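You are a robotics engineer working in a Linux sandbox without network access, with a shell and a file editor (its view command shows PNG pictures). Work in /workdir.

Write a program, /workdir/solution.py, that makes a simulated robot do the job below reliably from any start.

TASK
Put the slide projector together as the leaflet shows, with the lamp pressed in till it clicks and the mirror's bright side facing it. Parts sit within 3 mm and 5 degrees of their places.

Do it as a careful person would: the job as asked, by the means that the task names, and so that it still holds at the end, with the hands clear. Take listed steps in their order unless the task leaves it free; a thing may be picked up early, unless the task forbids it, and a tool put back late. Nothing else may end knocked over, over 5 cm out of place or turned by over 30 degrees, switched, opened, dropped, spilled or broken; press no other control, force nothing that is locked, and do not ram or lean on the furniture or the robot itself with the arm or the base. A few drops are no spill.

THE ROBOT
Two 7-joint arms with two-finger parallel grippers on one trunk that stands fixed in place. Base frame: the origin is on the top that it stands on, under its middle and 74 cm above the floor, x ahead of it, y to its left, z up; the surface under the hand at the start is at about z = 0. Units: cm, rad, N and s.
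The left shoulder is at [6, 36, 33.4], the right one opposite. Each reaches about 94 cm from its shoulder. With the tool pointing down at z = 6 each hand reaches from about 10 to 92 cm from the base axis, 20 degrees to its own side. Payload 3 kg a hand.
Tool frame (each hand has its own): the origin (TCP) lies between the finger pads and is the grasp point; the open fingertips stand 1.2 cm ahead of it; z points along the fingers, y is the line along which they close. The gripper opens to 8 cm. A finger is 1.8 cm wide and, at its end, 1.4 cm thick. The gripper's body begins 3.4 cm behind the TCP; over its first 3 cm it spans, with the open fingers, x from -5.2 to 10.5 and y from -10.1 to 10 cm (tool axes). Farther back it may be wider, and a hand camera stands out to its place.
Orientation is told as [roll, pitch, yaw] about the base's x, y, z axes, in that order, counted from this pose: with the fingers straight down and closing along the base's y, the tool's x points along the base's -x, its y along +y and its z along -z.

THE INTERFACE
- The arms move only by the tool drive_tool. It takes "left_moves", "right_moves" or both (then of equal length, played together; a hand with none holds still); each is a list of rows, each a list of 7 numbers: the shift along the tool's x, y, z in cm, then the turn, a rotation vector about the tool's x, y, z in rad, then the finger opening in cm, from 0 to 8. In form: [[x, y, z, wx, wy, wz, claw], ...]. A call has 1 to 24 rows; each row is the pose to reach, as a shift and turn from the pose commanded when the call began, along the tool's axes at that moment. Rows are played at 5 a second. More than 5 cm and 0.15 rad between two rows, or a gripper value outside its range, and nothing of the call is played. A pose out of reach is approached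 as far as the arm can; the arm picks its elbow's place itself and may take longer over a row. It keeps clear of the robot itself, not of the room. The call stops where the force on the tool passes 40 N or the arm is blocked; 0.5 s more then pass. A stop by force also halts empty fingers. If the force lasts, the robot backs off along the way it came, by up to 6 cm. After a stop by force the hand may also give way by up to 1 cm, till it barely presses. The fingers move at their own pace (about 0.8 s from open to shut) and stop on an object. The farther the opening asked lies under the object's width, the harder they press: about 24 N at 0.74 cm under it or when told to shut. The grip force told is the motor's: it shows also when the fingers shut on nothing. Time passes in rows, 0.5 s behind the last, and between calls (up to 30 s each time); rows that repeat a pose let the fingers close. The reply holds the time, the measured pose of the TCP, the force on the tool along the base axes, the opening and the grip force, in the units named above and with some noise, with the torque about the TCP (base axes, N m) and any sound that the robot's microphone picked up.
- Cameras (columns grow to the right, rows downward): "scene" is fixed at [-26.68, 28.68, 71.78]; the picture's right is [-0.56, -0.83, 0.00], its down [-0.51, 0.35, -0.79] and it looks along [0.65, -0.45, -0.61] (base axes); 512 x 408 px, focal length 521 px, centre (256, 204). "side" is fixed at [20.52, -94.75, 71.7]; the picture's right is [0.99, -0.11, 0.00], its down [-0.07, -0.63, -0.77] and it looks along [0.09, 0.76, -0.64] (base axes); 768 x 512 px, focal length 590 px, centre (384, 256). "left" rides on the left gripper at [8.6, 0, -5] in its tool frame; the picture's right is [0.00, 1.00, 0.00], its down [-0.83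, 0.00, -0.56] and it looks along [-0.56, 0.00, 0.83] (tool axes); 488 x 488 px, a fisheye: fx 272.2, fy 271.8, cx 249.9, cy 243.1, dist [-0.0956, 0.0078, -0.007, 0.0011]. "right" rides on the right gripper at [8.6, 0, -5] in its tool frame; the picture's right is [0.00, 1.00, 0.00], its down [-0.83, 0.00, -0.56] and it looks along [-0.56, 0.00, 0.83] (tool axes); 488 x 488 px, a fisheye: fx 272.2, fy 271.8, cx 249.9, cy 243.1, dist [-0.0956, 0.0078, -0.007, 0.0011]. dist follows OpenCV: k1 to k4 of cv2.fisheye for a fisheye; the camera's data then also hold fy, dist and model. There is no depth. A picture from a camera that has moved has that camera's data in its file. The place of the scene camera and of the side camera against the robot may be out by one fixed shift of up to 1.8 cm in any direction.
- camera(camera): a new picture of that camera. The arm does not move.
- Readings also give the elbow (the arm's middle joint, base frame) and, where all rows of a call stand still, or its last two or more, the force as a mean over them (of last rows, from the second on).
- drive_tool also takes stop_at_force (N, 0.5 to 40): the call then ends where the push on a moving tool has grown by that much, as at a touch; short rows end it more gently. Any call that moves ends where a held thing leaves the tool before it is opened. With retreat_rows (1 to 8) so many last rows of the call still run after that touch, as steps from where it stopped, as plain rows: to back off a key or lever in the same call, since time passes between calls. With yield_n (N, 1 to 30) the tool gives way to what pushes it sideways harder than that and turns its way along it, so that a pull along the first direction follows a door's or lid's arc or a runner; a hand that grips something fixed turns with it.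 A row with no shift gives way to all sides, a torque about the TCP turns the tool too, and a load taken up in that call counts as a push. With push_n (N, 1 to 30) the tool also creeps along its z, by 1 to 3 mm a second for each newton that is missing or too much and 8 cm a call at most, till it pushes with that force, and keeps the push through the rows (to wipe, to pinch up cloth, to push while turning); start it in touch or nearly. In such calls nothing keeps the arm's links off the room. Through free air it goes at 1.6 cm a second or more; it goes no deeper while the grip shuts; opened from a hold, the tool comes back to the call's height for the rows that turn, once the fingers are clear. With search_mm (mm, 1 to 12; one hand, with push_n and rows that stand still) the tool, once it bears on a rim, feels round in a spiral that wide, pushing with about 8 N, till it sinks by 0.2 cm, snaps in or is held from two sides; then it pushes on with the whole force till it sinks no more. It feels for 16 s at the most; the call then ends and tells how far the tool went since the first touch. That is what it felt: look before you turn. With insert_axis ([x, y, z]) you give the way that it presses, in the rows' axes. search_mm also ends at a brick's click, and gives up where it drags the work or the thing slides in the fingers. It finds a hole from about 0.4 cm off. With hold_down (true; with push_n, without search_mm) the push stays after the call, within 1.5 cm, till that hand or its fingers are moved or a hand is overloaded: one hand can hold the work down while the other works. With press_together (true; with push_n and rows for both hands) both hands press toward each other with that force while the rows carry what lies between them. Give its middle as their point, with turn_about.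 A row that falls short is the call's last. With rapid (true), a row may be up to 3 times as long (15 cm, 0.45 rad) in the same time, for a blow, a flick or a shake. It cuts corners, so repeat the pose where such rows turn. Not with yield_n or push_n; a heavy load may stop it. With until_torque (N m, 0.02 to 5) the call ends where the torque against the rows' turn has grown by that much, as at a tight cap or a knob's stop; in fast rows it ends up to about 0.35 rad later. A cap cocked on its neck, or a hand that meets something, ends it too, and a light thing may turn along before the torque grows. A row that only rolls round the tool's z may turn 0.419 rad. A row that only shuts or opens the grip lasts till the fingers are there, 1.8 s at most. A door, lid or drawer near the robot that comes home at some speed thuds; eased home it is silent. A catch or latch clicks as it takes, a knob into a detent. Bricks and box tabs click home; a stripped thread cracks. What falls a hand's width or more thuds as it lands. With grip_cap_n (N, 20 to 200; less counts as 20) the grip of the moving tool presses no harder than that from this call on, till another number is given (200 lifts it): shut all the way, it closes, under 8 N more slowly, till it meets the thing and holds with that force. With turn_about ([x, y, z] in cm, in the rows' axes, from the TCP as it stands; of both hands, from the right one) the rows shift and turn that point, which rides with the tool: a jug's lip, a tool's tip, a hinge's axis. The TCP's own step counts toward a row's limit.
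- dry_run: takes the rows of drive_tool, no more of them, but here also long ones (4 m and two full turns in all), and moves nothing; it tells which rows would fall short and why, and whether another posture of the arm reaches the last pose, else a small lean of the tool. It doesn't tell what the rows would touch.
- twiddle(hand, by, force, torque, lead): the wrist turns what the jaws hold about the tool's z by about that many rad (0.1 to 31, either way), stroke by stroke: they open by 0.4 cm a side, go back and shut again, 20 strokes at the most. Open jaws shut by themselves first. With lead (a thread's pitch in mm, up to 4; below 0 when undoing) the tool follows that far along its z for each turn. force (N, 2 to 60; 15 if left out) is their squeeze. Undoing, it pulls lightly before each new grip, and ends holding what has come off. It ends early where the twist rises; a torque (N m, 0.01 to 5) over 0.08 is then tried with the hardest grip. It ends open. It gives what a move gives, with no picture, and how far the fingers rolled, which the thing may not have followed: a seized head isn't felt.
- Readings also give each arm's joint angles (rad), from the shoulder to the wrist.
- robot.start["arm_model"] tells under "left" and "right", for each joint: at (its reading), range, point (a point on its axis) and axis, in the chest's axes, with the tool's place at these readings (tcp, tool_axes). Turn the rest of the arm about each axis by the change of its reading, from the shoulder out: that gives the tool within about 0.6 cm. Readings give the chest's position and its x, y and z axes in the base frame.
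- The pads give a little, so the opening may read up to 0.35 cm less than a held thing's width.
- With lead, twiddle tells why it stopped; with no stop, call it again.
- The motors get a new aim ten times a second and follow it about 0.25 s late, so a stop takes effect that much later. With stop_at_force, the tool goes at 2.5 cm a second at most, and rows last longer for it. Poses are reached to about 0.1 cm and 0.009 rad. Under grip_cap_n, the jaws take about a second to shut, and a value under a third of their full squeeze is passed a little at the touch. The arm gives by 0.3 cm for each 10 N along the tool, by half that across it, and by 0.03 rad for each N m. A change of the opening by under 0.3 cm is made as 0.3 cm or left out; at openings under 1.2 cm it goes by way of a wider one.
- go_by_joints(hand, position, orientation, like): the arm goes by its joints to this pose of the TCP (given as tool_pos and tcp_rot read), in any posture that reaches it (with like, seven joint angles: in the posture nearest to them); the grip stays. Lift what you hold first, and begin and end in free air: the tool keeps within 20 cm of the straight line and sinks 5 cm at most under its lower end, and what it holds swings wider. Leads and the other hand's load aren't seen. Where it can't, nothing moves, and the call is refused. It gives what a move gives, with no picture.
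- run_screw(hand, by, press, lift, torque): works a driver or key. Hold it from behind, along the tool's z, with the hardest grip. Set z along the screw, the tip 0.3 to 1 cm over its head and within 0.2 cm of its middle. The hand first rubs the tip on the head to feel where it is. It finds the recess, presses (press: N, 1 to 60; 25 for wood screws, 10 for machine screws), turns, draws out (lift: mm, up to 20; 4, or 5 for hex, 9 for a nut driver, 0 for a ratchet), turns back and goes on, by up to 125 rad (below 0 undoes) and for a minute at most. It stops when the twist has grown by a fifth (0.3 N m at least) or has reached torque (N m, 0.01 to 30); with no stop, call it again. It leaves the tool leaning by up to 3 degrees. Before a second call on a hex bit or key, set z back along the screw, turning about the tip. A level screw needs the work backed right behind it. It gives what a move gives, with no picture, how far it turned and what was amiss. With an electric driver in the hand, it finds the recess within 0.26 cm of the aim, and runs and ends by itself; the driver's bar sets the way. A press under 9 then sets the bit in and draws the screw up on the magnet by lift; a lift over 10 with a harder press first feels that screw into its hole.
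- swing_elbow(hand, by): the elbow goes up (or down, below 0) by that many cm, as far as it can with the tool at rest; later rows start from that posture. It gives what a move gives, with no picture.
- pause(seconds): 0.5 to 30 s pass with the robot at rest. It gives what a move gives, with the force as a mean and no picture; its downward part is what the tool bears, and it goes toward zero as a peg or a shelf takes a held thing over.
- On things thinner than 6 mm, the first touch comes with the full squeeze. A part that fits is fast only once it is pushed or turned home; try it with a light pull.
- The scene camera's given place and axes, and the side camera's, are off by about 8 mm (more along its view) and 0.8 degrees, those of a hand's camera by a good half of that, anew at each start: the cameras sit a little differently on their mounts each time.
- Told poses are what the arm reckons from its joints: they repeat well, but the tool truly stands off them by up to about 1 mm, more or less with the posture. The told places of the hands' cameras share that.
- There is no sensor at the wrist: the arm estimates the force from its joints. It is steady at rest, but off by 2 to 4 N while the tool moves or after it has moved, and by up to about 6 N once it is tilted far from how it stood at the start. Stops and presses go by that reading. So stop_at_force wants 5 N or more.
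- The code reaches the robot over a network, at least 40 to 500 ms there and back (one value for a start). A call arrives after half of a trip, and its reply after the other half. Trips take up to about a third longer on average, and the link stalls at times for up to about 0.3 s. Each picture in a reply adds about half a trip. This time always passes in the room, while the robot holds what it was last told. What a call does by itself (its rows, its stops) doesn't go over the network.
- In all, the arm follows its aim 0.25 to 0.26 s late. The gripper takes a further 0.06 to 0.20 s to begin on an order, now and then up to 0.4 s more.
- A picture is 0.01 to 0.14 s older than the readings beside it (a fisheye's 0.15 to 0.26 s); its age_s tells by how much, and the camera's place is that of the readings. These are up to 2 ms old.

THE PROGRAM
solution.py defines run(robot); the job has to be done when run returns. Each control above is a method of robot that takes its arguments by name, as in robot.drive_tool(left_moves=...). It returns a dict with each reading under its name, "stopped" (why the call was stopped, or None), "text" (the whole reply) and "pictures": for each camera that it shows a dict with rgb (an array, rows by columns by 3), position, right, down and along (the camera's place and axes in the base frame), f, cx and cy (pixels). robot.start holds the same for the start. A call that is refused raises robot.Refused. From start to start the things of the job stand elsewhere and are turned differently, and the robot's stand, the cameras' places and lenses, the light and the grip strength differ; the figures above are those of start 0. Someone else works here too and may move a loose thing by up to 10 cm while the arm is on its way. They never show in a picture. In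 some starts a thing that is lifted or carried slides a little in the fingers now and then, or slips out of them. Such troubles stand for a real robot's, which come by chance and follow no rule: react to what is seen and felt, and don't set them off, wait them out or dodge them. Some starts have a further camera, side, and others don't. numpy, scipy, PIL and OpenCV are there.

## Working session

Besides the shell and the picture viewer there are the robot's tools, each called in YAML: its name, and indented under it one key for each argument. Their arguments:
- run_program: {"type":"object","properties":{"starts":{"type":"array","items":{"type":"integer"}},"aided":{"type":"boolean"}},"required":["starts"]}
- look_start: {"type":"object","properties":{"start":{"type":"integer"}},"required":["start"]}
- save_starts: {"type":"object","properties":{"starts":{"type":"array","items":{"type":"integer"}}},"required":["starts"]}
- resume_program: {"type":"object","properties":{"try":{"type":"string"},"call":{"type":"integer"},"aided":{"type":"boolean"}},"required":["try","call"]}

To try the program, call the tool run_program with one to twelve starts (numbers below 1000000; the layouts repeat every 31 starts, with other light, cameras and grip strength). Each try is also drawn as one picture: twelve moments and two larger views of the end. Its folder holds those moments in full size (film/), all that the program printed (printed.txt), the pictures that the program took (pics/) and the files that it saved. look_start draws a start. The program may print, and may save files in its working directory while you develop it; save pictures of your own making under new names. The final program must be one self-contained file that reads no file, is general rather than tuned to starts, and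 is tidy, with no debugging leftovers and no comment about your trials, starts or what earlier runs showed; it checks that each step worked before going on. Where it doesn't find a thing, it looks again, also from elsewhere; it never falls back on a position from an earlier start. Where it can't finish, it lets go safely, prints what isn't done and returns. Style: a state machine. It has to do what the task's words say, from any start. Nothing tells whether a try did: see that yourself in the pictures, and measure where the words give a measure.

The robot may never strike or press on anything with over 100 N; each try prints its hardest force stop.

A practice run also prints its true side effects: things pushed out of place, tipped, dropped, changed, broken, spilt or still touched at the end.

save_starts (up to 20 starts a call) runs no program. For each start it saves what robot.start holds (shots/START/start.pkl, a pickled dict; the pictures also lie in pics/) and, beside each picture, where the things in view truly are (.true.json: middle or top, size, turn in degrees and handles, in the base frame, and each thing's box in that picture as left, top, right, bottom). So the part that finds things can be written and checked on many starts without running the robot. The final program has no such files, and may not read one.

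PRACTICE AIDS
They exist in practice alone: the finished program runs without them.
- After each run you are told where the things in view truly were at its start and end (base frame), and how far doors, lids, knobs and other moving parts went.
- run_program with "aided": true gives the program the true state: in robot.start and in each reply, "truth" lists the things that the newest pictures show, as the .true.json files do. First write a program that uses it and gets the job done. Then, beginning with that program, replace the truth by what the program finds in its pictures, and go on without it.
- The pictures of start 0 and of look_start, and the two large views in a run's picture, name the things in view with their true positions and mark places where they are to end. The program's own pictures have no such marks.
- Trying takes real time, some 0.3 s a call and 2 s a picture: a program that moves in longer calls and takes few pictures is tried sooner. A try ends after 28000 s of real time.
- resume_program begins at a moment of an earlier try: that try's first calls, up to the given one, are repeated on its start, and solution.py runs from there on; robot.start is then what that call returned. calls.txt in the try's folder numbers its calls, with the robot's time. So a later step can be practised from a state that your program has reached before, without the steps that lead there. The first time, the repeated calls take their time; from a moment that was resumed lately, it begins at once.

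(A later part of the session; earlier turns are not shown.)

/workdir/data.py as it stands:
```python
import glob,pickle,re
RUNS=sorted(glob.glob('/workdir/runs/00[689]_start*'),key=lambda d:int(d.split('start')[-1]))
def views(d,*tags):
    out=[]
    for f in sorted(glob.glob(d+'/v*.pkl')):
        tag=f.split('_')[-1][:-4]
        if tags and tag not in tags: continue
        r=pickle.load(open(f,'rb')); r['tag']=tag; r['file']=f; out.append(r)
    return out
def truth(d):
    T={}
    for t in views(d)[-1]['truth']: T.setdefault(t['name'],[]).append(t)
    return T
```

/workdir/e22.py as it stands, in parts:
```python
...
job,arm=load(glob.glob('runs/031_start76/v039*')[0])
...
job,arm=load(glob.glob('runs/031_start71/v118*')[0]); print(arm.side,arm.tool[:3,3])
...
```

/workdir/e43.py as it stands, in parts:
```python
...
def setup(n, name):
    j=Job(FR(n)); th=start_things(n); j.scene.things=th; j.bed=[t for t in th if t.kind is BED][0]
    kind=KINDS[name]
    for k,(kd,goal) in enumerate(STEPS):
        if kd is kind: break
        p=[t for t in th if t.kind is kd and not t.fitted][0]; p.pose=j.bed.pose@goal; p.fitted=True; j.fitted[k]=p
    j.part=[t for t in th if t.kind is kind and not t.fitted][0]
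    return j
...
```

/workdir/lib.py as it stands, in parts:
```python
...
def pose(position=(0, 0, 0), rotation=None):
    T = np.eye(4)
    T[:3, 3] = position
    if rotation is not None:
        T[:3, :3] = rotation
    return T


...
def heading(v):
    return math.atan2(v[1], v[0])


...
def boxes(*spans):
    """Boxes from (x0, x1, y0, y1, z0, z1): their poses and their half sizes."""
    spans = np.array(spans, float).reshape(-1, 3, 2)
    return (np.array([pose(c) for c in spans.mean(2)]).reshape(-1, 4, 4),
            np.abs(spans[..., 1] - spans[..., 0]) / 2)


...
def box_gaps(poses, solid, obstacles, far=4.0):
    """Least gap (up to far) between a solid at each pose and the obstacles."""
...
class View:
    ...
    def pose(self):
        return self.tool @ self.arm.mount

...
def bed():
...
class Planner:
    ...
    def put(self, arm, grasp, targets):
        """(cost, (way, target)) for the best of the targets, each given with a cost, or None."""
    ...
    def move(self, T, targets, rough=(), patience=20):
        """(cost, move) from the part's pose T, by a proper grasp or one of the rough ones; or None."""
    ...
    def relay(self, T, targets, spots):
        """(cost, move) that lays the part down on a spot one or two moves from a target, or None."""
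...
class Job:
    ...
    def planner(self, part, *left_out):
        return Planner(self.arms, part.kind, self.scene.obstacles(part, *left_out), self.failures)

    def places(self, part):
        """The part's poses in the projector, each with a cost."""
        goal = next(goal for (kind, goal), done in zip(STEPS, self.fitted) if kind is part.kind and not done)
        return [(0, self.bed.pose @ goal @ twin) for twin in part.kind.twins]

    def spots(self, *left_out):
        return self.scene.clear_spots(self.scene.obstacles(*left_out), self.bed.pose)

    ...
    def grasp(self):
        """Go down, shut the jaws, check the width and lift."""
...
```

```bash
cd /workdir && export OMP_NUM_THREADS=1 && cat > e53.py <<'E'
from e43 import *
for n in (0,15):
    j=setup(n,'carrier'); p=j.part; print(n,'carrier',p.pose[:3,3],'bed',j.bed.pose[:3,3],heading(j.bed.pose[:,0]))
    pl=j.planner(p); t0=time.time(); o=pl.move(p.pose,j.places(p)); print(' direct',o and (o[0],o[1].arm.side,o[1].grasp.width,o[1].take.poses[-1][:3,3],o[1].take.poses[-1][:3,2],o[1].put.poses[-1][:3,3],o[1].put.poses[-1][:3,2]),time.time()-t0)
    if o:
        for w in (o[1].take,o[1].put):
            print('   gaps to small/large bracket',[box_gaps(np.array(w.poses),w.hand,boxes(b)) for b in ((-14, 6.8, -3.2, 3.2, 7, 9.5),(-14, 7.3, -3.2, 3.2, 7, 11))])
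    t0=time.time(); o=pl.relay(p.pose,j.places(p),j.spots(p)); print(' relay',o and (o[0],o[1].arm.side,o[1].grasp.width,o[1].grasp.rough,o[1].take.poses[-1][:3,3],o[1].take.poses[-1][:3,2],o[1].put.poses[-1][:3,3],o[1].put.poses[-1][:3,2]),time.time()-t0)
E
mkdir -p v2lib && cp final_v2.py v2lib/lib.py && cp e53.py e43.py dev.py data.py cam.py v2lib/ && (cd v2lib && python e53.py > ../o_a.txt 2>&1 &) ; python e53.py; sleep 5; echo V2; cat o_a.txt
```

```text
0 carrier [17.3  2.9  3.8] bed [ 28.7 -20.    0. ] -1.5707963267933256
 direct None 1.6735360622406006
 relay (np.float64(5.704675131943283), 'right', 0.9, False, array([17.3,  2.9,  7.8]), array([ 0.,  0., -1.]), array([52., 12.,  7.]), array([ 0.,  0., -1.])) 69.69332718849182
15 carrier [14.7 -1.5  3.8] bed [ 23.7 -25.    0. ] -1.5707963267933256
 direct None 1.1905407905578613
 relay (np.float64(9.641259877803162), 'left', 0.9, False, array([14.7, -1.5,  7.8]), array([-0.296, -0.   , -0.955]), array([48., 17.,  7.]), array([-0.296,  0.   , -0.955])) 99.03855609893799
V2
0 carrier [17.3  2.9  3.8] bed [ 28.7 -20.    0. ] -1.5707963267933256
 direct (np.float64(4.819872431899716), 'left', 5.6, array([17.3 ,  2.9 ,  5.05]), array([-0.049,  0.562, -0.825]), array([ 28.7 , -26.2 ,   6.65]), array([-0.   ,  0.565, -0.825])) 0.37668347358703613
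   gaps to small/large bracket [array([4.   , 0.547, 0.355]), array([ 4.   , -0.138, -0.145])]
   gaps to small/large bracket [array([4., 4., 4.]), array([4., 4., 4.])]
 relay (np.float64(5.606535108140875), 'left', 5.6, False, array([17.3 ,  2.9 ,  5.05]), array([-0.049,  0.562, -0.825]), array([42.  , 28.  ,  4.25]), array([-0.399,  0.399, -0.825])) 69.55845189094543
15 carrier [14.7 -1.5  3.8] bed [ 23.7 -25.    0. ] -1.5707963267933256
 direct None 1.3197128772735596
 relay (np.float64(9.641259877803162), 'left', 0.9, False, array([14.7, -1.5,  7.8]), array([-0.296, -0.   , -0.955]), array([48., 17.,  7.]), array([-0.296,  0.   , -0.955])) 99.1228380203247
```

run_program:
  starts: [177,178,179,180,181,182,183,184,185,248]

```text
start 177: the program ran to its end; ended at 573 s after 311 calls; force stops 0; side effects: none; picture: runs/051_start177/film.png
truly, at the start (base frame, cm): lamp mirror middle [41.1, 10.9, 4.3], turned -100.0 degrees; condenser lens middle [39.8, 3.0, 4.3], turned -100.0 degrees; heat filter middle [32.2, 12.4, 4.3], turned -100.0 degrees; condenser lens middle [30.9, 4.5, 4.3], turned -100.0 degrees; slide carrier middle [22.0, 6.0, 4.3], turned -100.0 degrees; lens barrel middle [19.3, -44.9, 2.9], turned 70.0 degrees; lamp hood middle [41.2, -51.1, 5.8], turned -174.0 degrees; projector lamp middle [24.2, -9.5, 1.3], turned -122.0 degrees; projector leaflet middle [60.8, -19.1, 13.3], turned -92.0 degrees; projector hood board middle [31.4, -52.1, 1.7], turned -96.0 degrees; projector bed middle [33.7, -20.0, 2.9], turned -90.0 degrees; projector glass board middle [31.6, 8.4, 1.1], turned -100.0 degrees
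truly, at the end (base frame, cm): lamp mirror middle [33.7, -7.8, 5.9], turned -90.0 degrees; condenser lens middle [33.7, -15.2, 5.9], turned -90.0 degrees; heat filter middle [33.6, -18.7, 5.9], turned -90.0 degrees; condenser lens middle [33.7, -22.2, 5.9], turned -90.0 degrees; slide carrier middle [33.7, -26.2, 5.9], turned -90.0 degrees; lens barrel middle [33.8, -31.9, 5.4], turned -90.0 degrees; lamp hood middle [33.7, -15.1, 7.5], turned -90.0 degrees; projector lamp middle [33.7, -11.4, 5.8], turned -2.0 degrees
lamp: fitted
mirror: fitted
condenser: fitted
condenser: fitted
heat filter: fitted
hood: fitted
slide carrier: fitted
lens barrel: fitted
The projector is assembled.

start 178: the program ran to its end; ended at 558 s after 321 calls; force stops 0; side effects: none; picture: runs/051_start178/film.png
truly, at the start (base frame, cm): lamp mirror middle [42.7, 16.5, 4.3], turned -90.0 degrees; condenser lens middle [42.7, 8.5, 4.3], turned -90.0 degrees; heat filter middle [33.7, 16.5, 4.3], turned -90.0 degrees; condenser lens middle [33.7, 8.5, 4.3], turned -90.0 degrees; slide carrier middle [24.7, 8.5, 4.3], turned -90.0 degrees; lens barrel middle [20.2, -25.2, 2.1], turned 19.0 degrees; lamp hood middle [46.3, -47.0, 5.8], turned -14.0 degrees; projector lamp middle [42.2, -10.2, 1.3], turned 114.0 degrees; projector leaflet middle [60.4, -16.2, 13.3], turned -89.0 degrees; projector glass board middle [33.7, 12.5, 1.1], turned -90.0 degrees; projector hood board middle [31.9, -43.9, 1.7], turned -87.0 degrees; projector bed middle [33.7, -15.0, 2.9], turned -90.0 degrees
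truly, at the end (base frame, cm): lamp mirror middle [32.8, -2.7, 5.9], turned -87.0 degrees; condenser lens middle [33.1, -10.1, 5.9], turned -88.0 degrees; heat filter middle [33.2, -13.6, 5.9], turned -88.0 degrees; condenser lens middle [33.3, -17.0, 5.9], turned -88.0 degrees; slide carrier middle [33.4, -21.1, 5.9], turned -88.0 degrees; lens barrel middle [33.6, -26.8, 5.4], turned -88.0 degrees; lamp hood middle [33.1, -9.9, 7.5], turned -88.0 degrees; projector lamp middle [33.0, -6.3, 5.8], turned 19.0 degrees
lamp: fitted
mirror: fitted
condenser: fitted
condenser: fitted
heat filter: fitted
hood: fitted
slide carrier: fitted
lens barrel: fitted
The projector is assembled.

start 179: the program ran to its end; ended at 546 s after 301 calls; force stops 0; side effects: none; picture: runs/051_start179/film.png
truly, at the start (base frame, cm): lamp mirror middle [41.7, 16.2, 4.3], turned -95.0 degrees; condenser lens middle [41.0, 8.2, 4.3], turned -95.0 degrees; heat filter middle [32.7, 16.9, 4.3], turned -95.0 degrees; condenser lens middle [32.1, 9.0, 4.3], turned -95.0 degrees; slide carrier middle [23.1, 9.7, 4.3], turned -95.0 degrees; lens barrel middle [23.8, -48.6, 2.9], turned -99.0 degrees; lamp hood middle [45.0, -44.5, 5.8], turned -157.0 degrees; projector lamp middle [23.4, 14.0, 2.1], turned -24.0 degrees; projector leaflet middle [60.2, -15.0, 13.3], turned -90.0 degrees; projector glass board middle [32.4, 12.9, 1.1], turned -95.0 degrees; projector bed middle [33.7, -15.0, 2.9], turned -90.0 degrees; projector hood board middle [33.5, -43.3, 1.7], turned -89.0 degrees
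truly, at the end (base frame, cm): lamp mirror middle [33.7, -2.8, 5.9], turned -90.0 degrees; condenser lens middle [33.7, -10.2, 5.9], turned -90.0 degrees; heat filter middle [33.7, -13.8, 5.9], turned -90.0 degrees; condenser lens middle [33.7, -17.2, 5.9], turned -90.0 degrees; slide carrier middle [33.7, -21.2, 5.9], turned -90.0 degrees; lens barrel middle [33.7, -26.9, 5.4], turned -90.0 degrees; lamp hood middle [33.7, -10.1, 7.5], turned -90.0 degrees; projector lamp middle [33.7, -6.4, 5.8], turned 65.0 degrees
lamp: fitted
mirror: fitted
condenser: fitted
condenser: fitted
heat filter: fitted
hood: fitted
slide carrier: fitted
lens barrel: fitted
The projector is assembled.

start 180: the program ran to its end; ended at 1592 s after 708 calls; force stops 0; side effects: none; picture: runs/051_start180/film.png
truly, at the start (base frame, cm): lamp mirror middle [41.1, 5.9, 4.3], turned -92.0 degrees; condenser lens middle [40.8, -2.1, 4.3], turned -92.0 degrees; heat filter middle [32.1, 6.2, 4.3], turned -92.0 degrees; condenser lens middle [31.8, -1.8, 4.3], turned -92.0 degrees; slide carrier middle [22.8, -1.5, 4.3], turned -92.0 degrees; lens barrel middle [16.7, -47.4, 2.6], turned -68.0 degrees; lamp hood middle [42.2, -58.5, 5.8], turned -76.0 degrees; projector lamp middle [18.4, 14.9, 1.3], turned 126.0 degrees; projector leaflet middle [60.8, -26.1, 13.3], turned -88.0 degrees; projector hood board middle [30.9, -55.4, 1.7], turned -81.0 degrees; projector bed middle [33.7, -25.0, 2.9], turned -90.0 degrees; projector glass board middle [31.9, 2.2, 1.1], turned -92.0 degrees
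truly, at the end (base frame, cm): lamp mirror middle [33.6, -12.8, 5.9], turned -90.0 degrees; condenser lens middle [33.7, -20.2, 5.9], turned -90.0 degrees; heat filter middle [33.7, -23.7, 5.9], turned -90.0 degrees; condenser lens middle [33.7, -27.2, 5.9], turned -90.0 degrees; slide carrier middle [22.8, -1.5, 4.3], turned -92.0 degrees; lens barrel middle [16.7, -47.3, 2.6], turned -68.0 degrees; lamp hood middle [47.1, -59.7, 4.3], turned -135.0 degrees; projector lamp middle [33.7, -16.4, 5.8], turned -86.0 degrees
lamp: fitted
mirror: it lies otherwise than planned for
mirror: fitted
condenser: fitted
condenser: fitted
heat filter: fitted
hood: it hung badly and was laid down
hood: it hung badly and was laid down
hood: it hung badly and was laid down
hood: it hung badly and was laid down
hood: it hung badly and was laid down
hood: it is no longer where it was
hood: it is nowhere to be seen
hood: it is nowhere to be seen
hood: it is nowhere to be seen
hood: it is nowhere to be seen
hood: it is nowhere to be seen
hood: it is no longer where it was
hood: it is nowhere to be seen
Not done: hood, slide carrier, lens barrel

start 181: the program ran to its end; ended at 608 s after 327 calls; force stops 0; side effects: none; picture: runs/051_start181/film.png
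truly, at the start (base frame, cm): lamp mirror middle [42.2, 6.4, 4.3], turned -93.0 degrees; condenser lens middle [41.8, -1.6, 4.3], turned -93.0 degrees; heat filter middle [33.2, 6.8, 4.3], turned -93.0 degrees; condenser lens middle [32.8, -1.1, 4.3], turned -93.0 degrees; slide carrier middle [23.8, -0.7, 4.3], turned -93.0 degrees; lens barrel middle [23.3, -44.9, 2.9], turned -10.0 degrees; lamp hood middle [23.0, -62.2, 5.7], turned -169.0 degrees; projector lamp middle [19.4, 10.7, 2.1], turned -134.0 degrees; projector hood board middle [32.4, -52.7, 1.7], turned -90.0 degrees; projector glass board middle [33.0, 2.9, 1.1], turned -93.0 degrees; projector leaflet middle [61.6, -24.4, 13.3], turned -90.0 degrees; projector bed middle [33.7, -25.0, 2.9], turned -90.0 degrees
truly, at the end (base frame, cm): lamp mirror middle [33.7, -12.8, 5.9], turned -90.0 degrees; condenser lens middle [33.6, -20.2, 5.9], turned -90.0 degrees; heat filter middle [33.7, -23.7, 5.9], turned -90.0 degrees; condenser lens middle [33.7, -27.2, 5.9], turned -90.0 degrees; slide carrier middle [33.7, -31.2, 5.9], turned -90.0 degrees; lens barrel middle [33.7, -36.9, 5.4], turned -90.0 degrees; lamp hood middle [33.7, -20.1, 7.5], turned -90.0 degrees; projector lamp middle [33.7, -16.4, 5.8], turned 32.0 degrees
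lamp: fitted
mirror: it lies otherwise than planned for
mirror: fitted
condenser: fitted
condenser: fitted
heat filter: fitted
hood: fitted
slide carrier: fitted
lens barrel: fitted
The projector is assembled.

start 182: the program ran to its end; ended at 728 s after 401 calls; force stops 0; side effects: none; picture: runs/051_start182/film.png
truly, at the start (base frame, cm): lamp mirror middle [41.3, 6.4, 4.3], turned -93.0 degrees; condenser lens middle [40.8, -1.6, 4.3], turned -93.0 degrees; heat filter middle [32.3, 6.9, 4.3], turned -93.0 degrees; condenser lens middle [31.9, -1.1, 4.3], turned -93.0 degrees; slide carrier middle [22.9, -0.5, 4.3], turned -93.0 degrees; lens barrel middle [17.6, -44.7, 2.7], turned 122.0 degrees; lamp hood middle [20.9, -61.0, 5.8], turned -7.0 degrees; projector lamp middle [46.2, -21.1, 1.3], turned -2.0 degrees; projector leaflet middle [60.2, -25.0, 13.3], turned -90.0 degrees; projector hood board middle [31.2, -56.0, 1.7], turned -101.0 degrees; projector glass board middle [32.1, 2.9, 1.1], turned -93.0 degrees; projector bed middle [33.7, -25.0, 2.9], turned -90.0 degrees
truly, at the end (base frame, cm): lamp mirror middle [33.6, -12.8, 5.9], turned -90.0 degrees; condenser lens middle [33.7, -20.2, 5.9], turned -90.0 degrees; heat filter middle [33.7, -23.7, 5.9], turned -90.0 degrees; condenser lens middle [33.7, -27.2, 5.9], turned -90.0 degrees; slide carrier middle [33.7, -31.2, 5.9], turned -90.0 degrees; lens barrel middle [33.8, -36.9, 5.4], turned -90.0 degrees; lamp hood middle [33.7, -20.0, 7.5], turned -90.0 degrees; projector lamp middle [33.7, -16.4, 5.8], turned 18.0 degrees
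truly, parts that move: record player platter turns from 0 (shut) to 360 (open) degrees: -0 at the start, -0 to -0 on the way, -0 at the end
lamp: the hand met something on its way down
lamp: it is no longer where it was
lamp: fitted
mirror: it lies otherwise than planned for
mirror: fitted
condenser: fitted
condenser: fitted
heat filter: fitted
hood: fitted
slide carrier: fitted
lens barrel: fitted
The projector is assembled.

start 183: the program ran to its end; ended at 645 s after 353 calls; force stops 0; side effects: none; picture: runs/051_start183/film.png
truly, at the start (base frame, cm): lamp mirror middle [41.1, 17.2, 4.3], turned -89.0 degrees; condenser lens middle [41.2, 9.2, 4.3], turned -89.0 degrees; heat filter middle [32.1, 17.1, 4.3], turned -89.0 degrees; condenser lens middle [32.2, 9.1, 4.3], turned -89.0 degrees; slide carrier middle [23.2, 8.9, 4.3], turned -89.0 degrees; lens barrel middle [23.7, -52.5, 2.9], turned 105.0 degrees; lamp hood middle [42.8, -45.1, 5.8], turned 1.0 degrees; projector lamp middle [43.6, -9.1, 1.3], turned -15.0 degrees; projector leaflet middle [60.5, -16.5, 13.3], turned -90.0 degrees; projector bed middle [33.7, -15.0, 2.9], turned -90.0 degrees; projector hood board middle [33.1, -43.6, 1.7], turned -85.0 degrees; record player platter middle [98.5, 36.0, 12.7], turned to -0.0 degrees (shut 0.0, open 360.0); projector glass board middle [32.2, 13.1, 1.1], turned -89.0 degrees
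truly, at the end (base frame, cm): lamp mirror middle [33.7, -2.8, 5.9], turned -90.0 degrees; condenser lens middle [33.7, -17.2, 5.9], turned -90.0 degrees; heat filter middle [33.7, -13.7, 5.9], turned -90.0 degrees; condenser lens middle [33.7, -10.2, 5.9], turned -90.0 degrees; slide carrier middle [33.7, -21.2, 5.9], turned -90.0 degrees; lens barrel middle [33.7, -26.9, 5.4], turned -90.0 degrees; lamp hood middle [33.7, -10.1, 7.5], turned -90.0 degrees; projector lamp middle [33.7, -6.4, 5.8], turned -46.0 degrees
truly, parts that move: record player platter turns from 0 (shut) to 360 (open) degrees: -0 at the start, -0 to -0 on the way, -0 at the end
lamp: fitted
mirror: fitted
condenser: fitted
condenser: fitted
heat filter: fitted
hood: fitted
slide carrier: fitted
lens barrel: the jaws missed it
lens barrel: fitted
The projector is assembled.

start 184: the program ran to its end; ended at 588 s after 325 calls; force stops 0; side effects: none; picture: runs/051_start184/film.png
truly, at the start (base frame, cm): lamp mirror middle [42.7, 16.5, 4.3], turned -90.0 degrees; condenser lens middle [42.7, 8.5, 4.3], turned -90.0 degrees; heat filter middle [33.7, 16.5, 4.3], turned -90.0 degrees; condenser lens middle [33.7, 8.5, 4.3], turned -90.0 degrees; slide carrier middle [24.7, 8.5, 4.3], turned -90.0 degrees; lens barrel middle [16.6, -24.3, 2.1], turned -51.0 degrees; lamp hood middle [39.5, -56.0, 5.8], turned -64.0 degrees; projector lamp middle [40.6, 23.6, 1.4], turned 159.0 degrees; projector leaflet middle [61.0, -17.7, 13.3], turned -91.0 degrees; projector glass board middle [33.7, 12.5, 1.1], turned -90.0 degrees; projector hood board middle [31.8, -47.0, 1.7], turned -94.0 degrees; projector bed middle [33.7, -15.0, 2.9], turned -90.0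 degrees
truly, at the end (base frame, cm): lamp mirror middle [33.7, -2.8, 5.9], turned -90.0 degrees; condenser lens middle [33.7, -10.2, 5.9], turned -90.0 degrees; heat filter middle [33.7, -13.7, 5.9], turned -90.0 degrees; condenser lens middle [33.7, -17.2, 5.9], turned -90.0 degrees; slide carrier middle [33.7, -21.2, 5.9], turned -90.0 degrees; lens barrel middle [33.7, -26.9, 5.4], turned -90.0 degrees; lamp hood middle [33.6, -10.0, 7.5], turned -90.0 degrees; projector lamp middle [33.7, -6.4, 5.8], turned 9.0 degrees
truly, parts that move: record player platter turns from 0 (shut) to 360 (open) degrees: -0 at the start, -0 to -0 on the way, -0 at the end
lamp: fitted
mirror: fitted
condenser: fitted
condenser: fitted
heat filter: fitted
hood: fitted
slide carrier: fitted
lens barrel: fitted
The projector is assembled.

start 185: the program ran to its end; ended at 557 s after 314 calls; force stops 0; side effects: none; picture: runs/051_start185/film.png
truly, at the start (base frame, cm): lamp mirror middle [41.5, 11.1, 4.3], turned -97.0 degrees; condenser lens middle [40.5, 3.2, 4.3], turned -97.0 degrees; heat filter middle [32.6, 12.2, 4.3], turned -97.0 degrees; condenser lens middle [31.6, 4.3, 4.3], turned -97.0 degrees; slide carrier middle [22.7, 5.4, 4.3], turned -97.0 degrees; lens barrel middle [23.6, -42.9, 2.9], turned 132.0 degrees; lamp hood middle [38.3, -52.9, 5.9], turned -132.0 degrees; projector lamp middle [32.5, -3.0, 1.3], turned -89.0 degrees; projector leaflet middle [60.6, -22.7, 13.3], turned -88.0 degrees; projector hood board middle [32.0, -50.9, 1.7], turned -88.0 degrees; projector bed middle [33.7, -20.0, 2.9], turned -90.0 degrees; record player platter middle [98.5, 31.0, 12.7], turned to -0.0 degrees (shut 0.0, open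 360.0)
truly, at the end (base frame, cm): lamp mirror middle [33.7, -7.8, 5.9], turned -90.0 degrees; condenser lens middle [33.7, -22.2, 5.9], turned -90.0 degrees; heat filter middle [33.7, -18.7, 5.9], turned -90.0 degrees; condenser lens middle [33.7, -15.2, 5.9], turned -90.0 degrees; slide carrier middle [33.7, -26.2, 5.9], turned -90.0 degrees; lens barrel middle [33.7, -31.9, 5.4], turned -90.0 degrees; lamp hood middle [33.7, -15.0, 7.5], turned -90.0 degrees; projector lamp middle [33.7, -11.4, 5.8], turned 117.0 degrees
truly, parts that move: record player platter turns from 0 (shut) to 360 (open) degrees: -0 at the start, -0 to -0 on the way, -0 at the end
lamp: fitted
mirror: fitted
condenser: fitted
condenser: fitted
heat filter: fitted
hood: fitted
slide carrier: fitted
lens barrel: fitted
The projector is assembled.

start 248: the program ran to its end; ended at 693 s after 390 calls; force stops 0; side effects: none; picture: runs/051_start248/film.png
truly, at the start (base frame, cm): lamp mirror middle [34.5, 12.5, 4.3], turned -85.0 degrees; condenser lens middle [35.2, 4.6, 4.3], turned -85.0 degrees; heat filter middle [25.6, 11.7, 4.3], turned -85.0 degrees; condenser lens middle [26.3, 3.7, 4.3], turned -85.0 degrees; slide carrier middle [17.3, 2.9, 4.3], turned -85.0 degrees; lens barrel middle [34.7, -40.3, 2.9], turned 0.0 degrees; lamp hood middle [39.7, -53.9, 5.8], turned -161.0 degrees; projector lamp middle [43.3, 9.4, 1.3], turned -129.0 degrees; projector hood board middle [28.6, -47.5, 1.7], turned -91.0 degrees; projector leaflet middle [55.5, -21.5, 13.3], turned -91.0 degrees; record player platter middle [93.5, 31.0, 12.7], turned to -0.0 degrees (shut 0.0, open 360.0); projector bed middle [28.7, -20.0, 2.9], turned -90.0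 degrees
truly, at the end (base frame, cm): lamp mirror middle [28.6, -7.8, 5.9], turned -90.0 degrees; condenser lens middle [28.7, -22.2, 5.9], turned -90.0 degrees; heat filter middle [28.6, -18.7, 5.9], turned -90.0 degrees; condenser lens middle [28.6, -15.2, 5.9], turned -90.0 degrees; slide carrier middle [28.7, -26.2, 5.9], turned -90.0 degrees; lens barrel middle [28.8, -31.9, 5.4], turned -90.0 degrees; lamp hood middle [28.7, -15.0, 7.5], turned -90.0 degrees; projector lamp middle [28.7, -11.4, 5.8], turned 1.0 degrees
truly, parts that move: record player platter turns from 0 (shut) to 360 (open) degrees: -0 at the start, -0 to -0 on the way, -0 at the end
lamp: it hung badly and was laid down
lamp: fitted
mirror: fitted
condenser: fitted
condenser: fitted
heat filter: fitted
hood: fitted
slide carrier: fitted
lens barrel: fitted
The projector is assembled.
```

View /workdir/runs/051_start180/film.png

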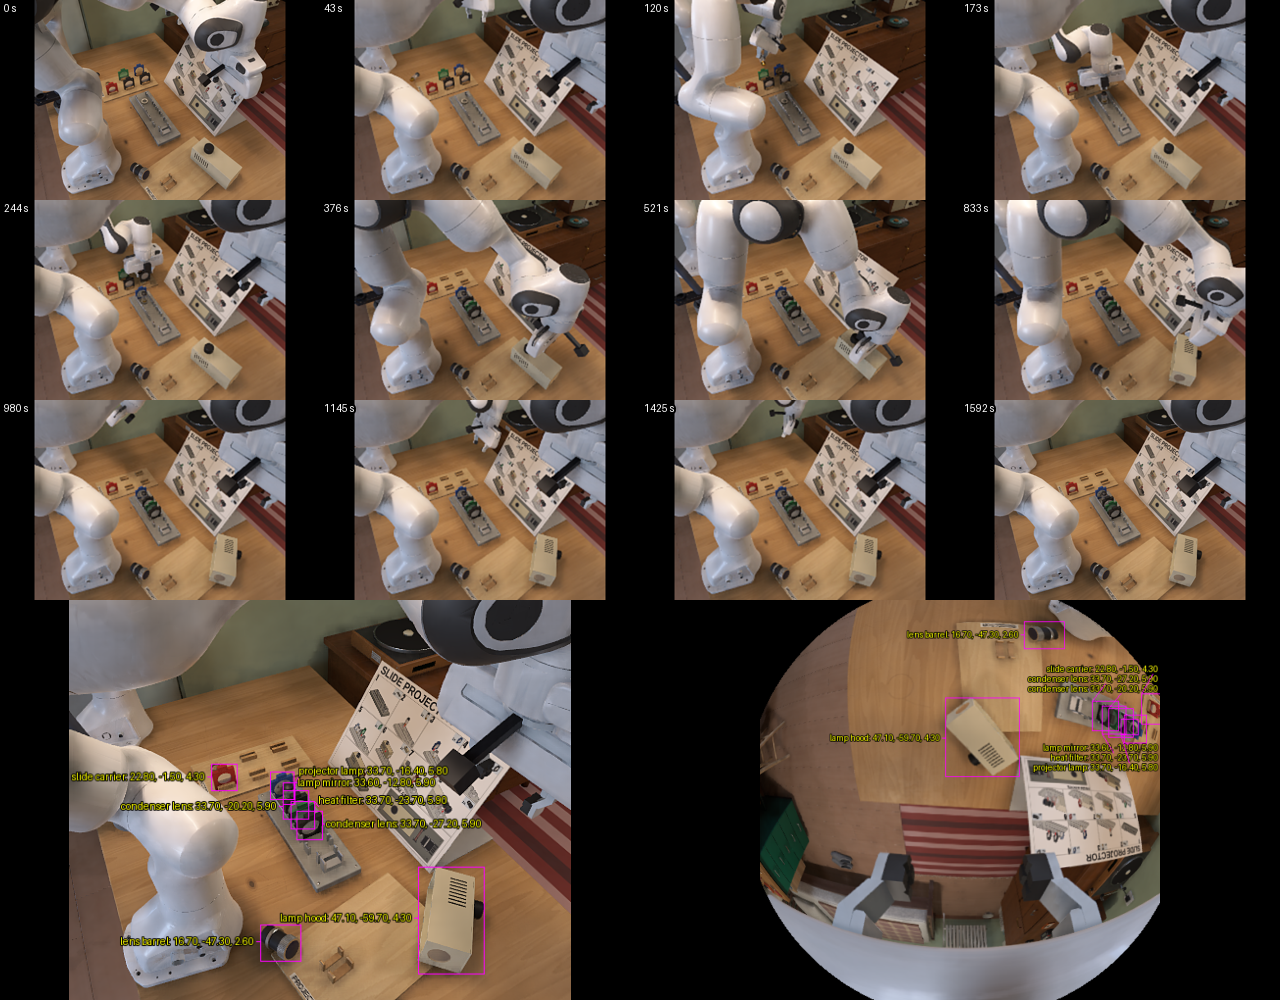

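```bash
cd /workdir && cp solution.py final_v3.py && rm -rf src_v3 && cp -r src src_v3 && ls runs/051_start180 && ls runs/051_start180/pics | wc -l && ls runs/051_start180/pics | head -150 | tr '\n' ' ' && sed -n 1,3p runs/051_start180/calls.txt | cut -c1-300; grep -n "camera" runs/051_start180/calls.txt | cut -c1-80 | sed -n 28,60p
```

```text
calls.txt
film
film.png
pics
printed.txt
solution.py
306
000_left.json 000_left.png 000_right.json 000_right.png 000_scene.json 000_scene.png 000_side.json 000_side.png 007_left.json 007_left.png 010_left.json 010_left.png 018_right.json 018_right.png 021_right.json 021_right.png 025_right.json 025_right.png 028_right.json 028_right.png 032_right.json 032_right.png 038_left.json 038_left.png 042_left.json 042_left.png 046_left.json 046_left.png 056_right.json 056_right.png 068_right.json 068_right.png 073_right.json 073_right.png 084_right.json 084_right.png 110_left.json 110_left.png 115_left.json 115_left.png 125_left.json 125_left.png 129_left.json 129_left.png 139_left.json 139_left.png 144_left.json 144_left.png 154_left.json 154_left.png 157_left.json 157_left.png 167_left.json 167_left.png 172_left.json 172_left.png 182_left.json 182_left.png 186_left.json 186_left.png 196_left.json 196_left.png 202_left.json 202_left.png 212_left.json 212_left.png 216_left.json 216_left.png 226_left.json 226_left.png 236_right.json 236_right.png 245_right.json 245_right.png 255_right.json 255_right.png 259_right.json 259_right.png 262_right.json 262_right.png 268_right.json 268_right.png 277_right.json 277_right.png 287_right.json 287_right.png 290_right.json 290_right.png 294_right.json 294_right.png 299_right.json 299_right.png 309_right.json 309_right.png 318_right.json 318_right.png 322_right.json 322_right.png 325_right.json 325_right.png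 330_right.json 330_right.png 340_right.json 340_right.png 348_right.json 348_right.png 351_right.json 351_right.png 355_right.json 355_right.png 359_right.json 359_right.png 368_right.json 368_right.png 373_right.json 373_right.png 380_right.json 380_right.png 384_right.json 384_right.png 387_right.json 387_right.png 392_right.json 392_right.png 401_right.json 401_right.png 404_right.json 404_right.png 417_right.json 417_right.png 421_right.json 421_right.png 424_right.json 424_right.png 429_left.json 429_left.png 434_right.json 434_right.png 437_right.json 437_right.png 440_right.json 440_right.png 443_right.json 443_right.png 447_right.json 447_right.png 450_right.json 450_right.png 456_left.json 456_left.png 1 0.9 s drive_tool
2 2.1 s drive_tool
3 4.5 s go_by_joints
171:171 323.2 s camera
180:180 339.1 s camera
184:184 345.1 s camera
193:193 363.3 s camera
202:202 379.5 s camera
211:211 395.7 s camera
220:220 414.6 s camera
223:223 421.1 s camera
226:226 430.5 s camera
231:231 443.5 s camera
240:240 460.1 s camera
249:249 479.1 s camera
252:252 485.4 s camera
255:255 494.3 s camera
260:260 506.9 s camera
269:269 523.9 s camera
278:278 542.3 s camera
281:281 549.0 s camera
284:284 557.4 s camera
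289:289 569.7 s camera
298:298 586.1 s camera
306:306 602.1 s camera
309:309 608.1 s camera
312:312 616.0 s camera
316:316 624.9 s camera
325:325 641.5 s camera
329:329 647.8 s camera
336:336 662.1 s camera
340:340 668.9 s camera
343:343 678.2 s camera
347:347 713.8 s camera
356:356 729.5 s camera
359:359 733.9 s camera
```

```bash
cd /workdir && python - <<'E'
import cv2, numpy as np
d='runs/051_start180/pics/'
names=['236_right','245_right','268_right','277_right','299_right','309_right','330_right','340_right','359_right','368_right','373_right','401_right']
ims=[]
for n in names:
    im=cv2.imread(d+n+'.png'); im=cv2.resize(im,(400,400)); cv2.putText(im,n,(5,18),0,.6,(0,255,255),2); ims.append(im)
cv2.imwrite('view/s180.png',np.vstack([np.hstack(ims[i:i+4]) for i in range(0,12,4)]))
E
cat runs/051_start180/pics/245_right.json; sed -n 195,215p runs/051_start180/calls.txt
```

```text
{"position": [44.7, -68.91, 24.91], "right": [-0.9728, -0.2315, 0.0016], "down": [-0.1911, 0.8071, 0.5586], "along": [-0.1306, 0.5431, -0.8294], "f": 272.2, "cx": 249.9, "cy": 243.1, "fy": 271.8, "dist": [-0.0956, 0.0078, -0.007, 0.0011], "model": "fisheye", "age_s": 0.232}195 367.8 s go_by_joints
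196 369.5 s go_by_joints
197 371.8 s go_by_joints
198 374.1 s go_by_joints
199 376.4 s go_by_joints
200 378.2 s drive_tool
201 379.2 s drive_tool
202 379.5 s camera
203 381.0 s dry_run
204 381.9 s drive_tool
205 386.9 s drive_tool
206 389.3 s drive_tool
207 391.3 s drive_tool
208 392.5 s drive_tool
209 394.4 s drive_tool
210 395.4 s drive_tool
211 395.7 s camera
212 398.4 s go_by_joints
213 404.0 s drive_tool
214 405.9 s drive_tool
215 407.5 s drive_tool
```

View /workdir/view/s180.png

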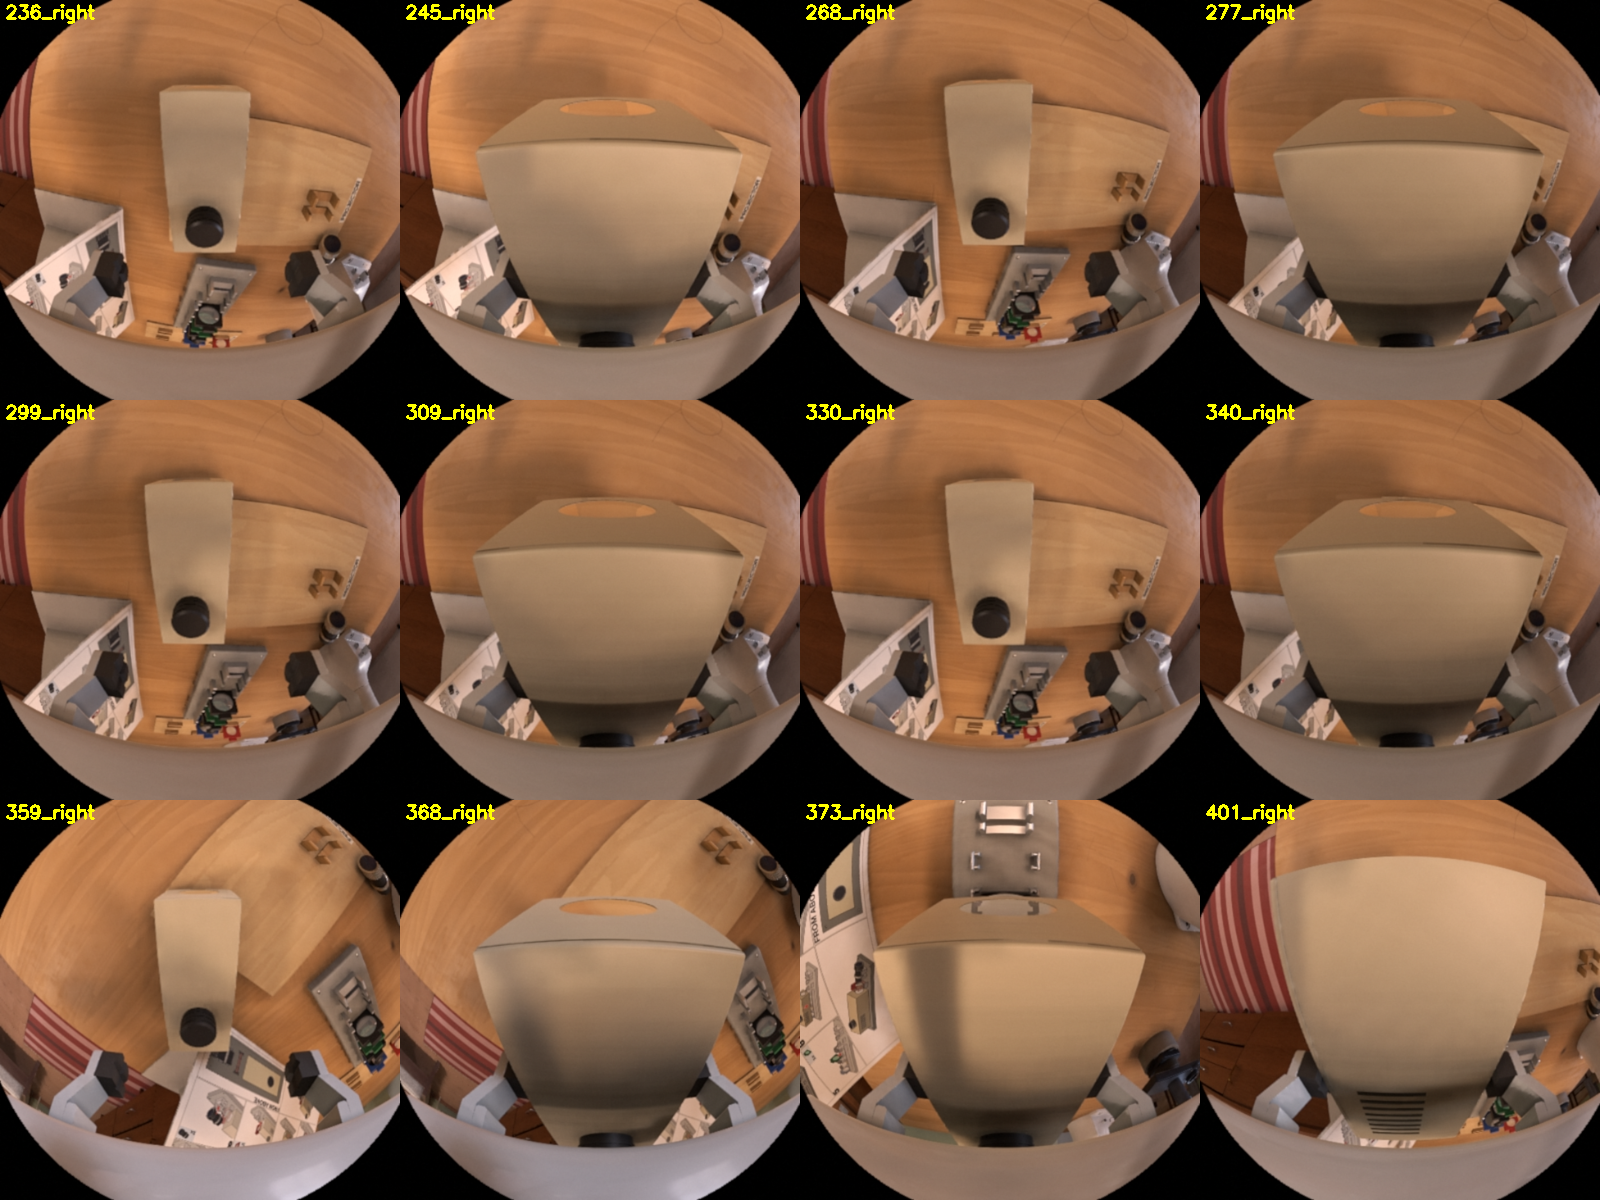

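```bash
cd /workdir && sed -n 1,214p src/20_vision.py
```

```text
# --------------------------------------------------------------------------
# Seeing: coloured shapes are matched to the pictures of the hand cameras
# --------------------------------------------------------------------------

# Per shade: mean and spread of redness, yellowness and brightness (all logarithmic), against the table's wood.
COLOURS = {
    'table': [((0.005, 0.02, -0.15), (0.022, 0.05, 0.4)), ((0.01, 0.06, -1.0), (0.035, 0.07, 0.35))],
    'board': [((-0.05, -0.055, 0.05), (0.016, 0.04, 0.4))],
    'cream': [((-0.075, -0.19, 0.2), (0.02, 0.05, 0.35))],
    'brass': [((-0.25, 0.6, -0.45), (0.1, 0.28, 0.45))],
    'grey': [((-0.05, -0.32, 0.05), (0.035, 0.055, 0.4))],
    'black': [((-0.015, -0.3, -1.05), (0.04, 0.1, 0.4)), ((0.0, -0.08, -1.55), (0.045, 0.13, 0.3))],
    'red': [((0.8, -0.1, -0.6), (0.2, 0.13, 0.45))],
    'green': [((-0.75, 0.08, -0.6), (0.22, 0.11, 0.4))],
    'blue': [((-0.05, -0.85, -0.62), (0.08, 0.14, 0.4))],
}
# The channels of a judged picture: the colours, any other colour, and a lens, which looks black or blue.
HUES = [*COLOURS, None, 'lens']
ANY = HUES.index(None)
WOOD = (0.1, 0.44, 4.65)
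# Edges are sought within so many pixels of where they are expected, round by round.
REACHES, WIDE_REACHES = (5, 3, 2, 1.5), (14, 9, 5, 3, 2, 1.5)


def block(colour, x0, x1, y0, y1, z0, z1, bevel=0.0):
    corners = lambda b, z: [(x0 + b, y0 + b, z), (x1 - b, y0 + b, z), (x1 - b, y1 - b, z), (x0 + b, y1 - b, z)]
    return colour, np.array([corners(0, z0), corners(bevel, z1)], float)


def drum(colour, z0, z1, r0, r1=None, at=np.eye(4)):
    angles = np.arange(20) * math.tau / 20
    ring = lambda r, z: np.column_stack([r * np.cos(angles), r * np.sin(angles), np.full(20, z)])
    return colour, apply(at, [ring(r0 * 1.006, z0), ring((r1 or r0) * 1.006, z1)])


class Hull:
    """Convex pieces, each bounded by planes, for casting rays at."""

    def __init__(self, normals, offsets, firsts):
        self.normals, self.offsets, self.firsts = normals, offsets, firsts

    @classmethod
    def around(cls, solid):
        frames, half = solid
        axes = frames[:, :3, :3].transpose(0, 2, 1)
        normals = np.concatenate([axes, -axes], 1)
        offsets = np.einsum('bij,bj->bi', normals, frames[:, :3, 3]) + np.tile(half, 2)
        return cls(normals.reshape(-1, 3), offsets.ravel(), np.arange(len(half)) * 6)

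    def cast(self, eye, rays):
        """The distance to the first hit of each ray (inf for none) and the plane that is hit."""
        slope = rays @ self.normals.T
        reach = (self.offsets - self.normals @ eye) / np.where(np.abs(slope) < 1e-9, 1e-9, slope)
        entering = np.where(slope < -1e-9, reach, -np.inf)
        enter = np.maximum.reduceat(entering, self.firsts, axis=1)
        leave = np.minimum.reduceat(np.where(slope < -1e-9, np.inf, reach), self.firsts, axis=1)
        depth = np.where((enter < leave) & (enter > 0), enter, np.inf).min(1)
        return depth, (entering == depth[:, None]).argmax(1)


class Shape(Hull):
    """What a thing looks like: coloured pieces, with points on their faces, their edges and in a halo around."""

    def __init__(self, *pieces, step=0.35, halo_below=math.inf):
        normals, offsets, firsts, colours, triangles, edges = [], [], [], [], [], []
        for colour, (lower, upper) in pieces:
            first, n = len(normals), len(lower)
            firsts.append(first)
            faces = [np.array([lower[k], lower[(k + 1) % n], upper[(k + 1) % n], upper[k]]) for k in range(n)]
            for face in faces + [lower[::-1], upper]:
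                triangles += [(len(normals), face[0], face[k], face[k + 1]) for k in range(1, len(face) - 1)]
                normals.append(unit(np.cross(face[1] - face[0], face[2] - face[1])))
                offsets.append(normals[-1] @ face[0])
                colours.append(HUES.index(colour))
            for k, (a, b, c, d) in enumerate(faces if colour else []):
                for p, q, other in ((a, b, n), (d, c, n + 1), (b, c, (k + 1) % n)):
                    count = max(1, round(np.linalg.norm(q - p) / step))
                    edges += [(p + (q - p) * (i + 0.5) / count, unit(q - p), normals[first + k],
                               normals[first + other], [colours[-1]] * 3) for i in range(count)]
        super().__init__(np.array(normals), np.array(offsets), np.array(firsts))
        self.pieces, self.colours = pieces, np.array(colours)
        *self.edges, hues = np.array(edges).transpose(1, 0, 2)
        self.corners = np.concatenate([piece[1].reshape(-1, 3) for piece in pieces])
        self.spots = self.sprinkle(triangles)
        points, _, first, second = self.edges
        outward = unit(first + second)
        outermost = (outward @ self.corners.T).max(1) < (points * outward).sum(1) + 0.3
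        pick = np.random.default_rng(0).permutation(np.flatnonzero(outermost & (points[:, 2] < halo_below)))
        self.halo = (points + 1.8 * step * outward)[pick], first[pick], second[pick], hues[pick, 0].astype(int)

    def sprinkle(self, triangles, count=4000):
        """Points, normals and colours on the outer faces; small patches get more than their share."""
        random = np.random.default_rng(0)
        plane, a, b, c = (np.array(column) for column in zip(*triangles))
        area = np.linalg.norm(np.cross(b - a, c - a), axis=1)
        weight = area / np.sqrt(np.bincount(self.colours[plane], area))[self.colours[plane]]
        pick = random.choice(len(area), count, p=weight / weight.sum())
        points = np.einsum('ni,inj->nj', random.dirichlet([1.6] * 3, count), np.array([a, b, c])[:, pick])
        plane = plane[pick]
        outside = (points + 0.02 * self.normals[plane]) @ self.normals.T - self.offsets
        keep = (np.maximum.reduceat(outside, self.firsts, axis=1).min(1) > 0) & (self.colours[plane] != ANY)
        return points[keep], self.normals[plane[keep]], self.colours[plane[keep]]


class View:
    """A fisheye picture from a hand's camera, with the colour of each pixel judged."""

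    def __init__(self, arm, picture):
        self.arm, self.tool = arm, arm.tool
        self.focal = np.array([picture['f'], picture['fy']])
        self.centre = np.array([picture['cx'], picture['cy']])
        self.angles = np.linspace(0, 1.2, 300)
        self.radii = self.angles * np.polyval([*picture['dist'][::-1], 1], self.angles ** 2)
        self.rgb = picture['rgb'].astype(np.float32)
        self.size = np.array(self.rgb.shape[1::-1])
        self.robot = Hull.around(arm.in_sight())
        self.judge_colours()

    def judge_colours(self):
        light = np.log(cv2.GaussianBlur(self.rgb, (0, 0), 0.7) + 3)
        tint = light @ np.array([[1, 0, 1 / 3], [-1.5, 1, 1 / 3], [0.5, -1, 1 / 3]], np.float32)
        wood = tint[(np.abs(tint - WOOD) < (0.06, 0.15, 1.1)).all(2)]
        if len(wood) > 5000:
            self.arm.wood = np.median(wood, axis=0)
        tint -= self.arm.wood
        odds = [sum((1 + (((tint - mean) / spread) ** 2).sum(2) / 6) ** -4.5 / np.prod(spread)
                    for mean, spread in shades).astype(np.float32) for shades in COLOURS.values()]
        odds.append(np.full_like(odds[0], 0.05))
        lens = odds[HUES.index('black')] + odds[HUES.index('blue')]
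        self.chance = np.dstack([*odds, lens]) / sum(odds)[..., None]

    @property
    def pose(self):
        return self.tool @ self.arm.mount

    def pixels(self, points):
        """Pixel places of points given in the camera's frame."""
        across = np.hypot(points[..., 0], points[..., 1]) + 1e-9
        radius = np.interp(np.arctan2(across, points[..., 2]), self.angles, self.radii)
        return points[..., :2] * (radius / across)[..., None] * self.focal + self.centre

    def rays(self, pixels):
        """Directions of pixels in the camera's frame."""
        xy = (pixels - self.centre) / self.focal
        angle = np.interp(np.linalg.norm(xy, axis=-1), self.radii, self.angles)[..., None]
        return np.concatenate([unit(xy) * np.sin(angle), np.cos(angle)], -1)

    def shows(self, pixels):
        return (np.linalg.norm(pixels - self.centre, axis=-1) < 0.475 * self.size.min())

    def open_depth(self, pixels, others):
        """How far the pixels can see before the robot or another thing is in the way."""
        C = self.pose
        rays = self.rays(pixels) @ C[:3, :3].T
        depth = self.robot.cast(C[:3, 3], rays)[0]
        for thing in others:
            shape, into = thing.kind.shape, inv(thing.pose)
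            eye, turned = apply(into, C[:3, 3]), rays @ into[:3, :3].T
            near = np.linalg.norm(np.cross(turned, eye), axis=1) < np.linalg.norm(shape.corners, axis=1).max()
            depth[near] = np.minimum(depth[near], shape.cast(eye, turned[near])[0])
        return np.where(self.shows(pixels), depth, 0)

    def shows_well(self, thing, others, within=27):
        """Whether a thing is near, and mostly in sight."""
        local = apply(inv(self.pose) @ thing.pose, thing.kind.shape.spots[0][:60])
        distance = np.linalg.norm(local, axis=1)
        return distance.mean() < within and np.mean(self.open_depth(self.pixels(local), others) > distance) > 0.7

    def depth_map(self, others, cell=6):
        grid = np.stack(np.meshgrid(*(np.arange(cell / 2, size + cell, cell) for size in self.size)), -1)
        depth = in_batches(lambda pixels: self.open_depth(pixels, others), grid.reshape(-1, 2), 500)
        return np.repeat(np.repeat(depth.reshape(grid.shape[:2]), cell, 0), cell, 1)

    def likeness(self, shape, poses, count, depth):
        """For each pose: the shape's colour and all that is in sight, on its faces and just around it."""
        into = inv(self.pose) @ poses
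        turned = into[:, :3, :3].transpose(0, 2, 1)
        sums = []
        for points, *normals, colours in ([part[:count] for part in group] for group in (shape.spots, shape.halo)):
            points = points @ turned + into[:, None, :3, 3]
            distance = np.linalg.norm(points, axis=-1)
            facing = [-np.einsum('nki,nki->nk', normal @ turned, points) / distance for normal in normals]
            weight = np.maximum(facing[0], 0) if len(facing) == 1 else facing[0] * facing[1] < 0.05
            x, y = np.moveaxis(np.clip(self.pixels(points) + 0.5, 0, self.size - 1).astype(int), -1, 0)
            weight = weight * (distance < depth[y, x] + 0.7)
            sums += [(weight * self.chance[y, x, colours]).sum(1), weight.sum(1)]
        return np.array(sums)

    def outline(self, shape, T, others):
        """The shape's edges in sight: points, their pixels, directions across, colours on both sides."""
        into = inv(self.pose) @ T
        eye = inv(into)[:3, 3]
        points, along, first, second = shape.edges
        front = [((eye - points) * normal).sum(1) > 0 for normal in (first, second)]
        keep = (front[0] != front[1]) | front[0] & ((first * second).sum(1) < 0.9)
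        points, along = points[keep], along[keep]
        distance = np.linalg.norm(points - eye, axis=1)
        pixels = self.pixels(apply(into, points))
        along = self.pixels(apply(into, points + 0.01 * along)) - pixels
        across = unit(along)[:, ::-1] * (1, -1)
        keep = shape.cast(eye, unit(points - eye))[0] > distance - 0.12
        keep &= np.linalg.norm(along, axis=1) * distance > 0.004 * self.focal[0]
        points, pixels, across, distance = points[keep], pixels[keep], across[keep], distance[keep]
        sides, keep = [], True
        for side in (-1, 1):
            depth, plane = shape.cast(eye, self.rays(pixels + 1.2 * side * across) @ into[:3, :3])
            sides.append((np.minimum(depth, 1e3), np.where(depth < 1e3, shape.colours[plane], -1), plane))
            keep &= self.open_depth(pixels + 2 * side * across, others) > distance - 0.5
        (depth_a, colour_a, plane_a), (depth_b, colour_b, plane_b) = sides
        crease = (shape.normals[plane_a] * shape.normals[plane_b]).sum(1) < 0.3
        keep &= (colour_a != colour_b) | (np.abs(depth_a - depth_b) > 1) | crease & (depth_a < 1e3)
        keep &= (colour_a != ANY) & (colour_b != ANY)
        return points[keep], pixels[keep], across[keep], np.column_stack([colour_a, colour_b])[keep]
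```

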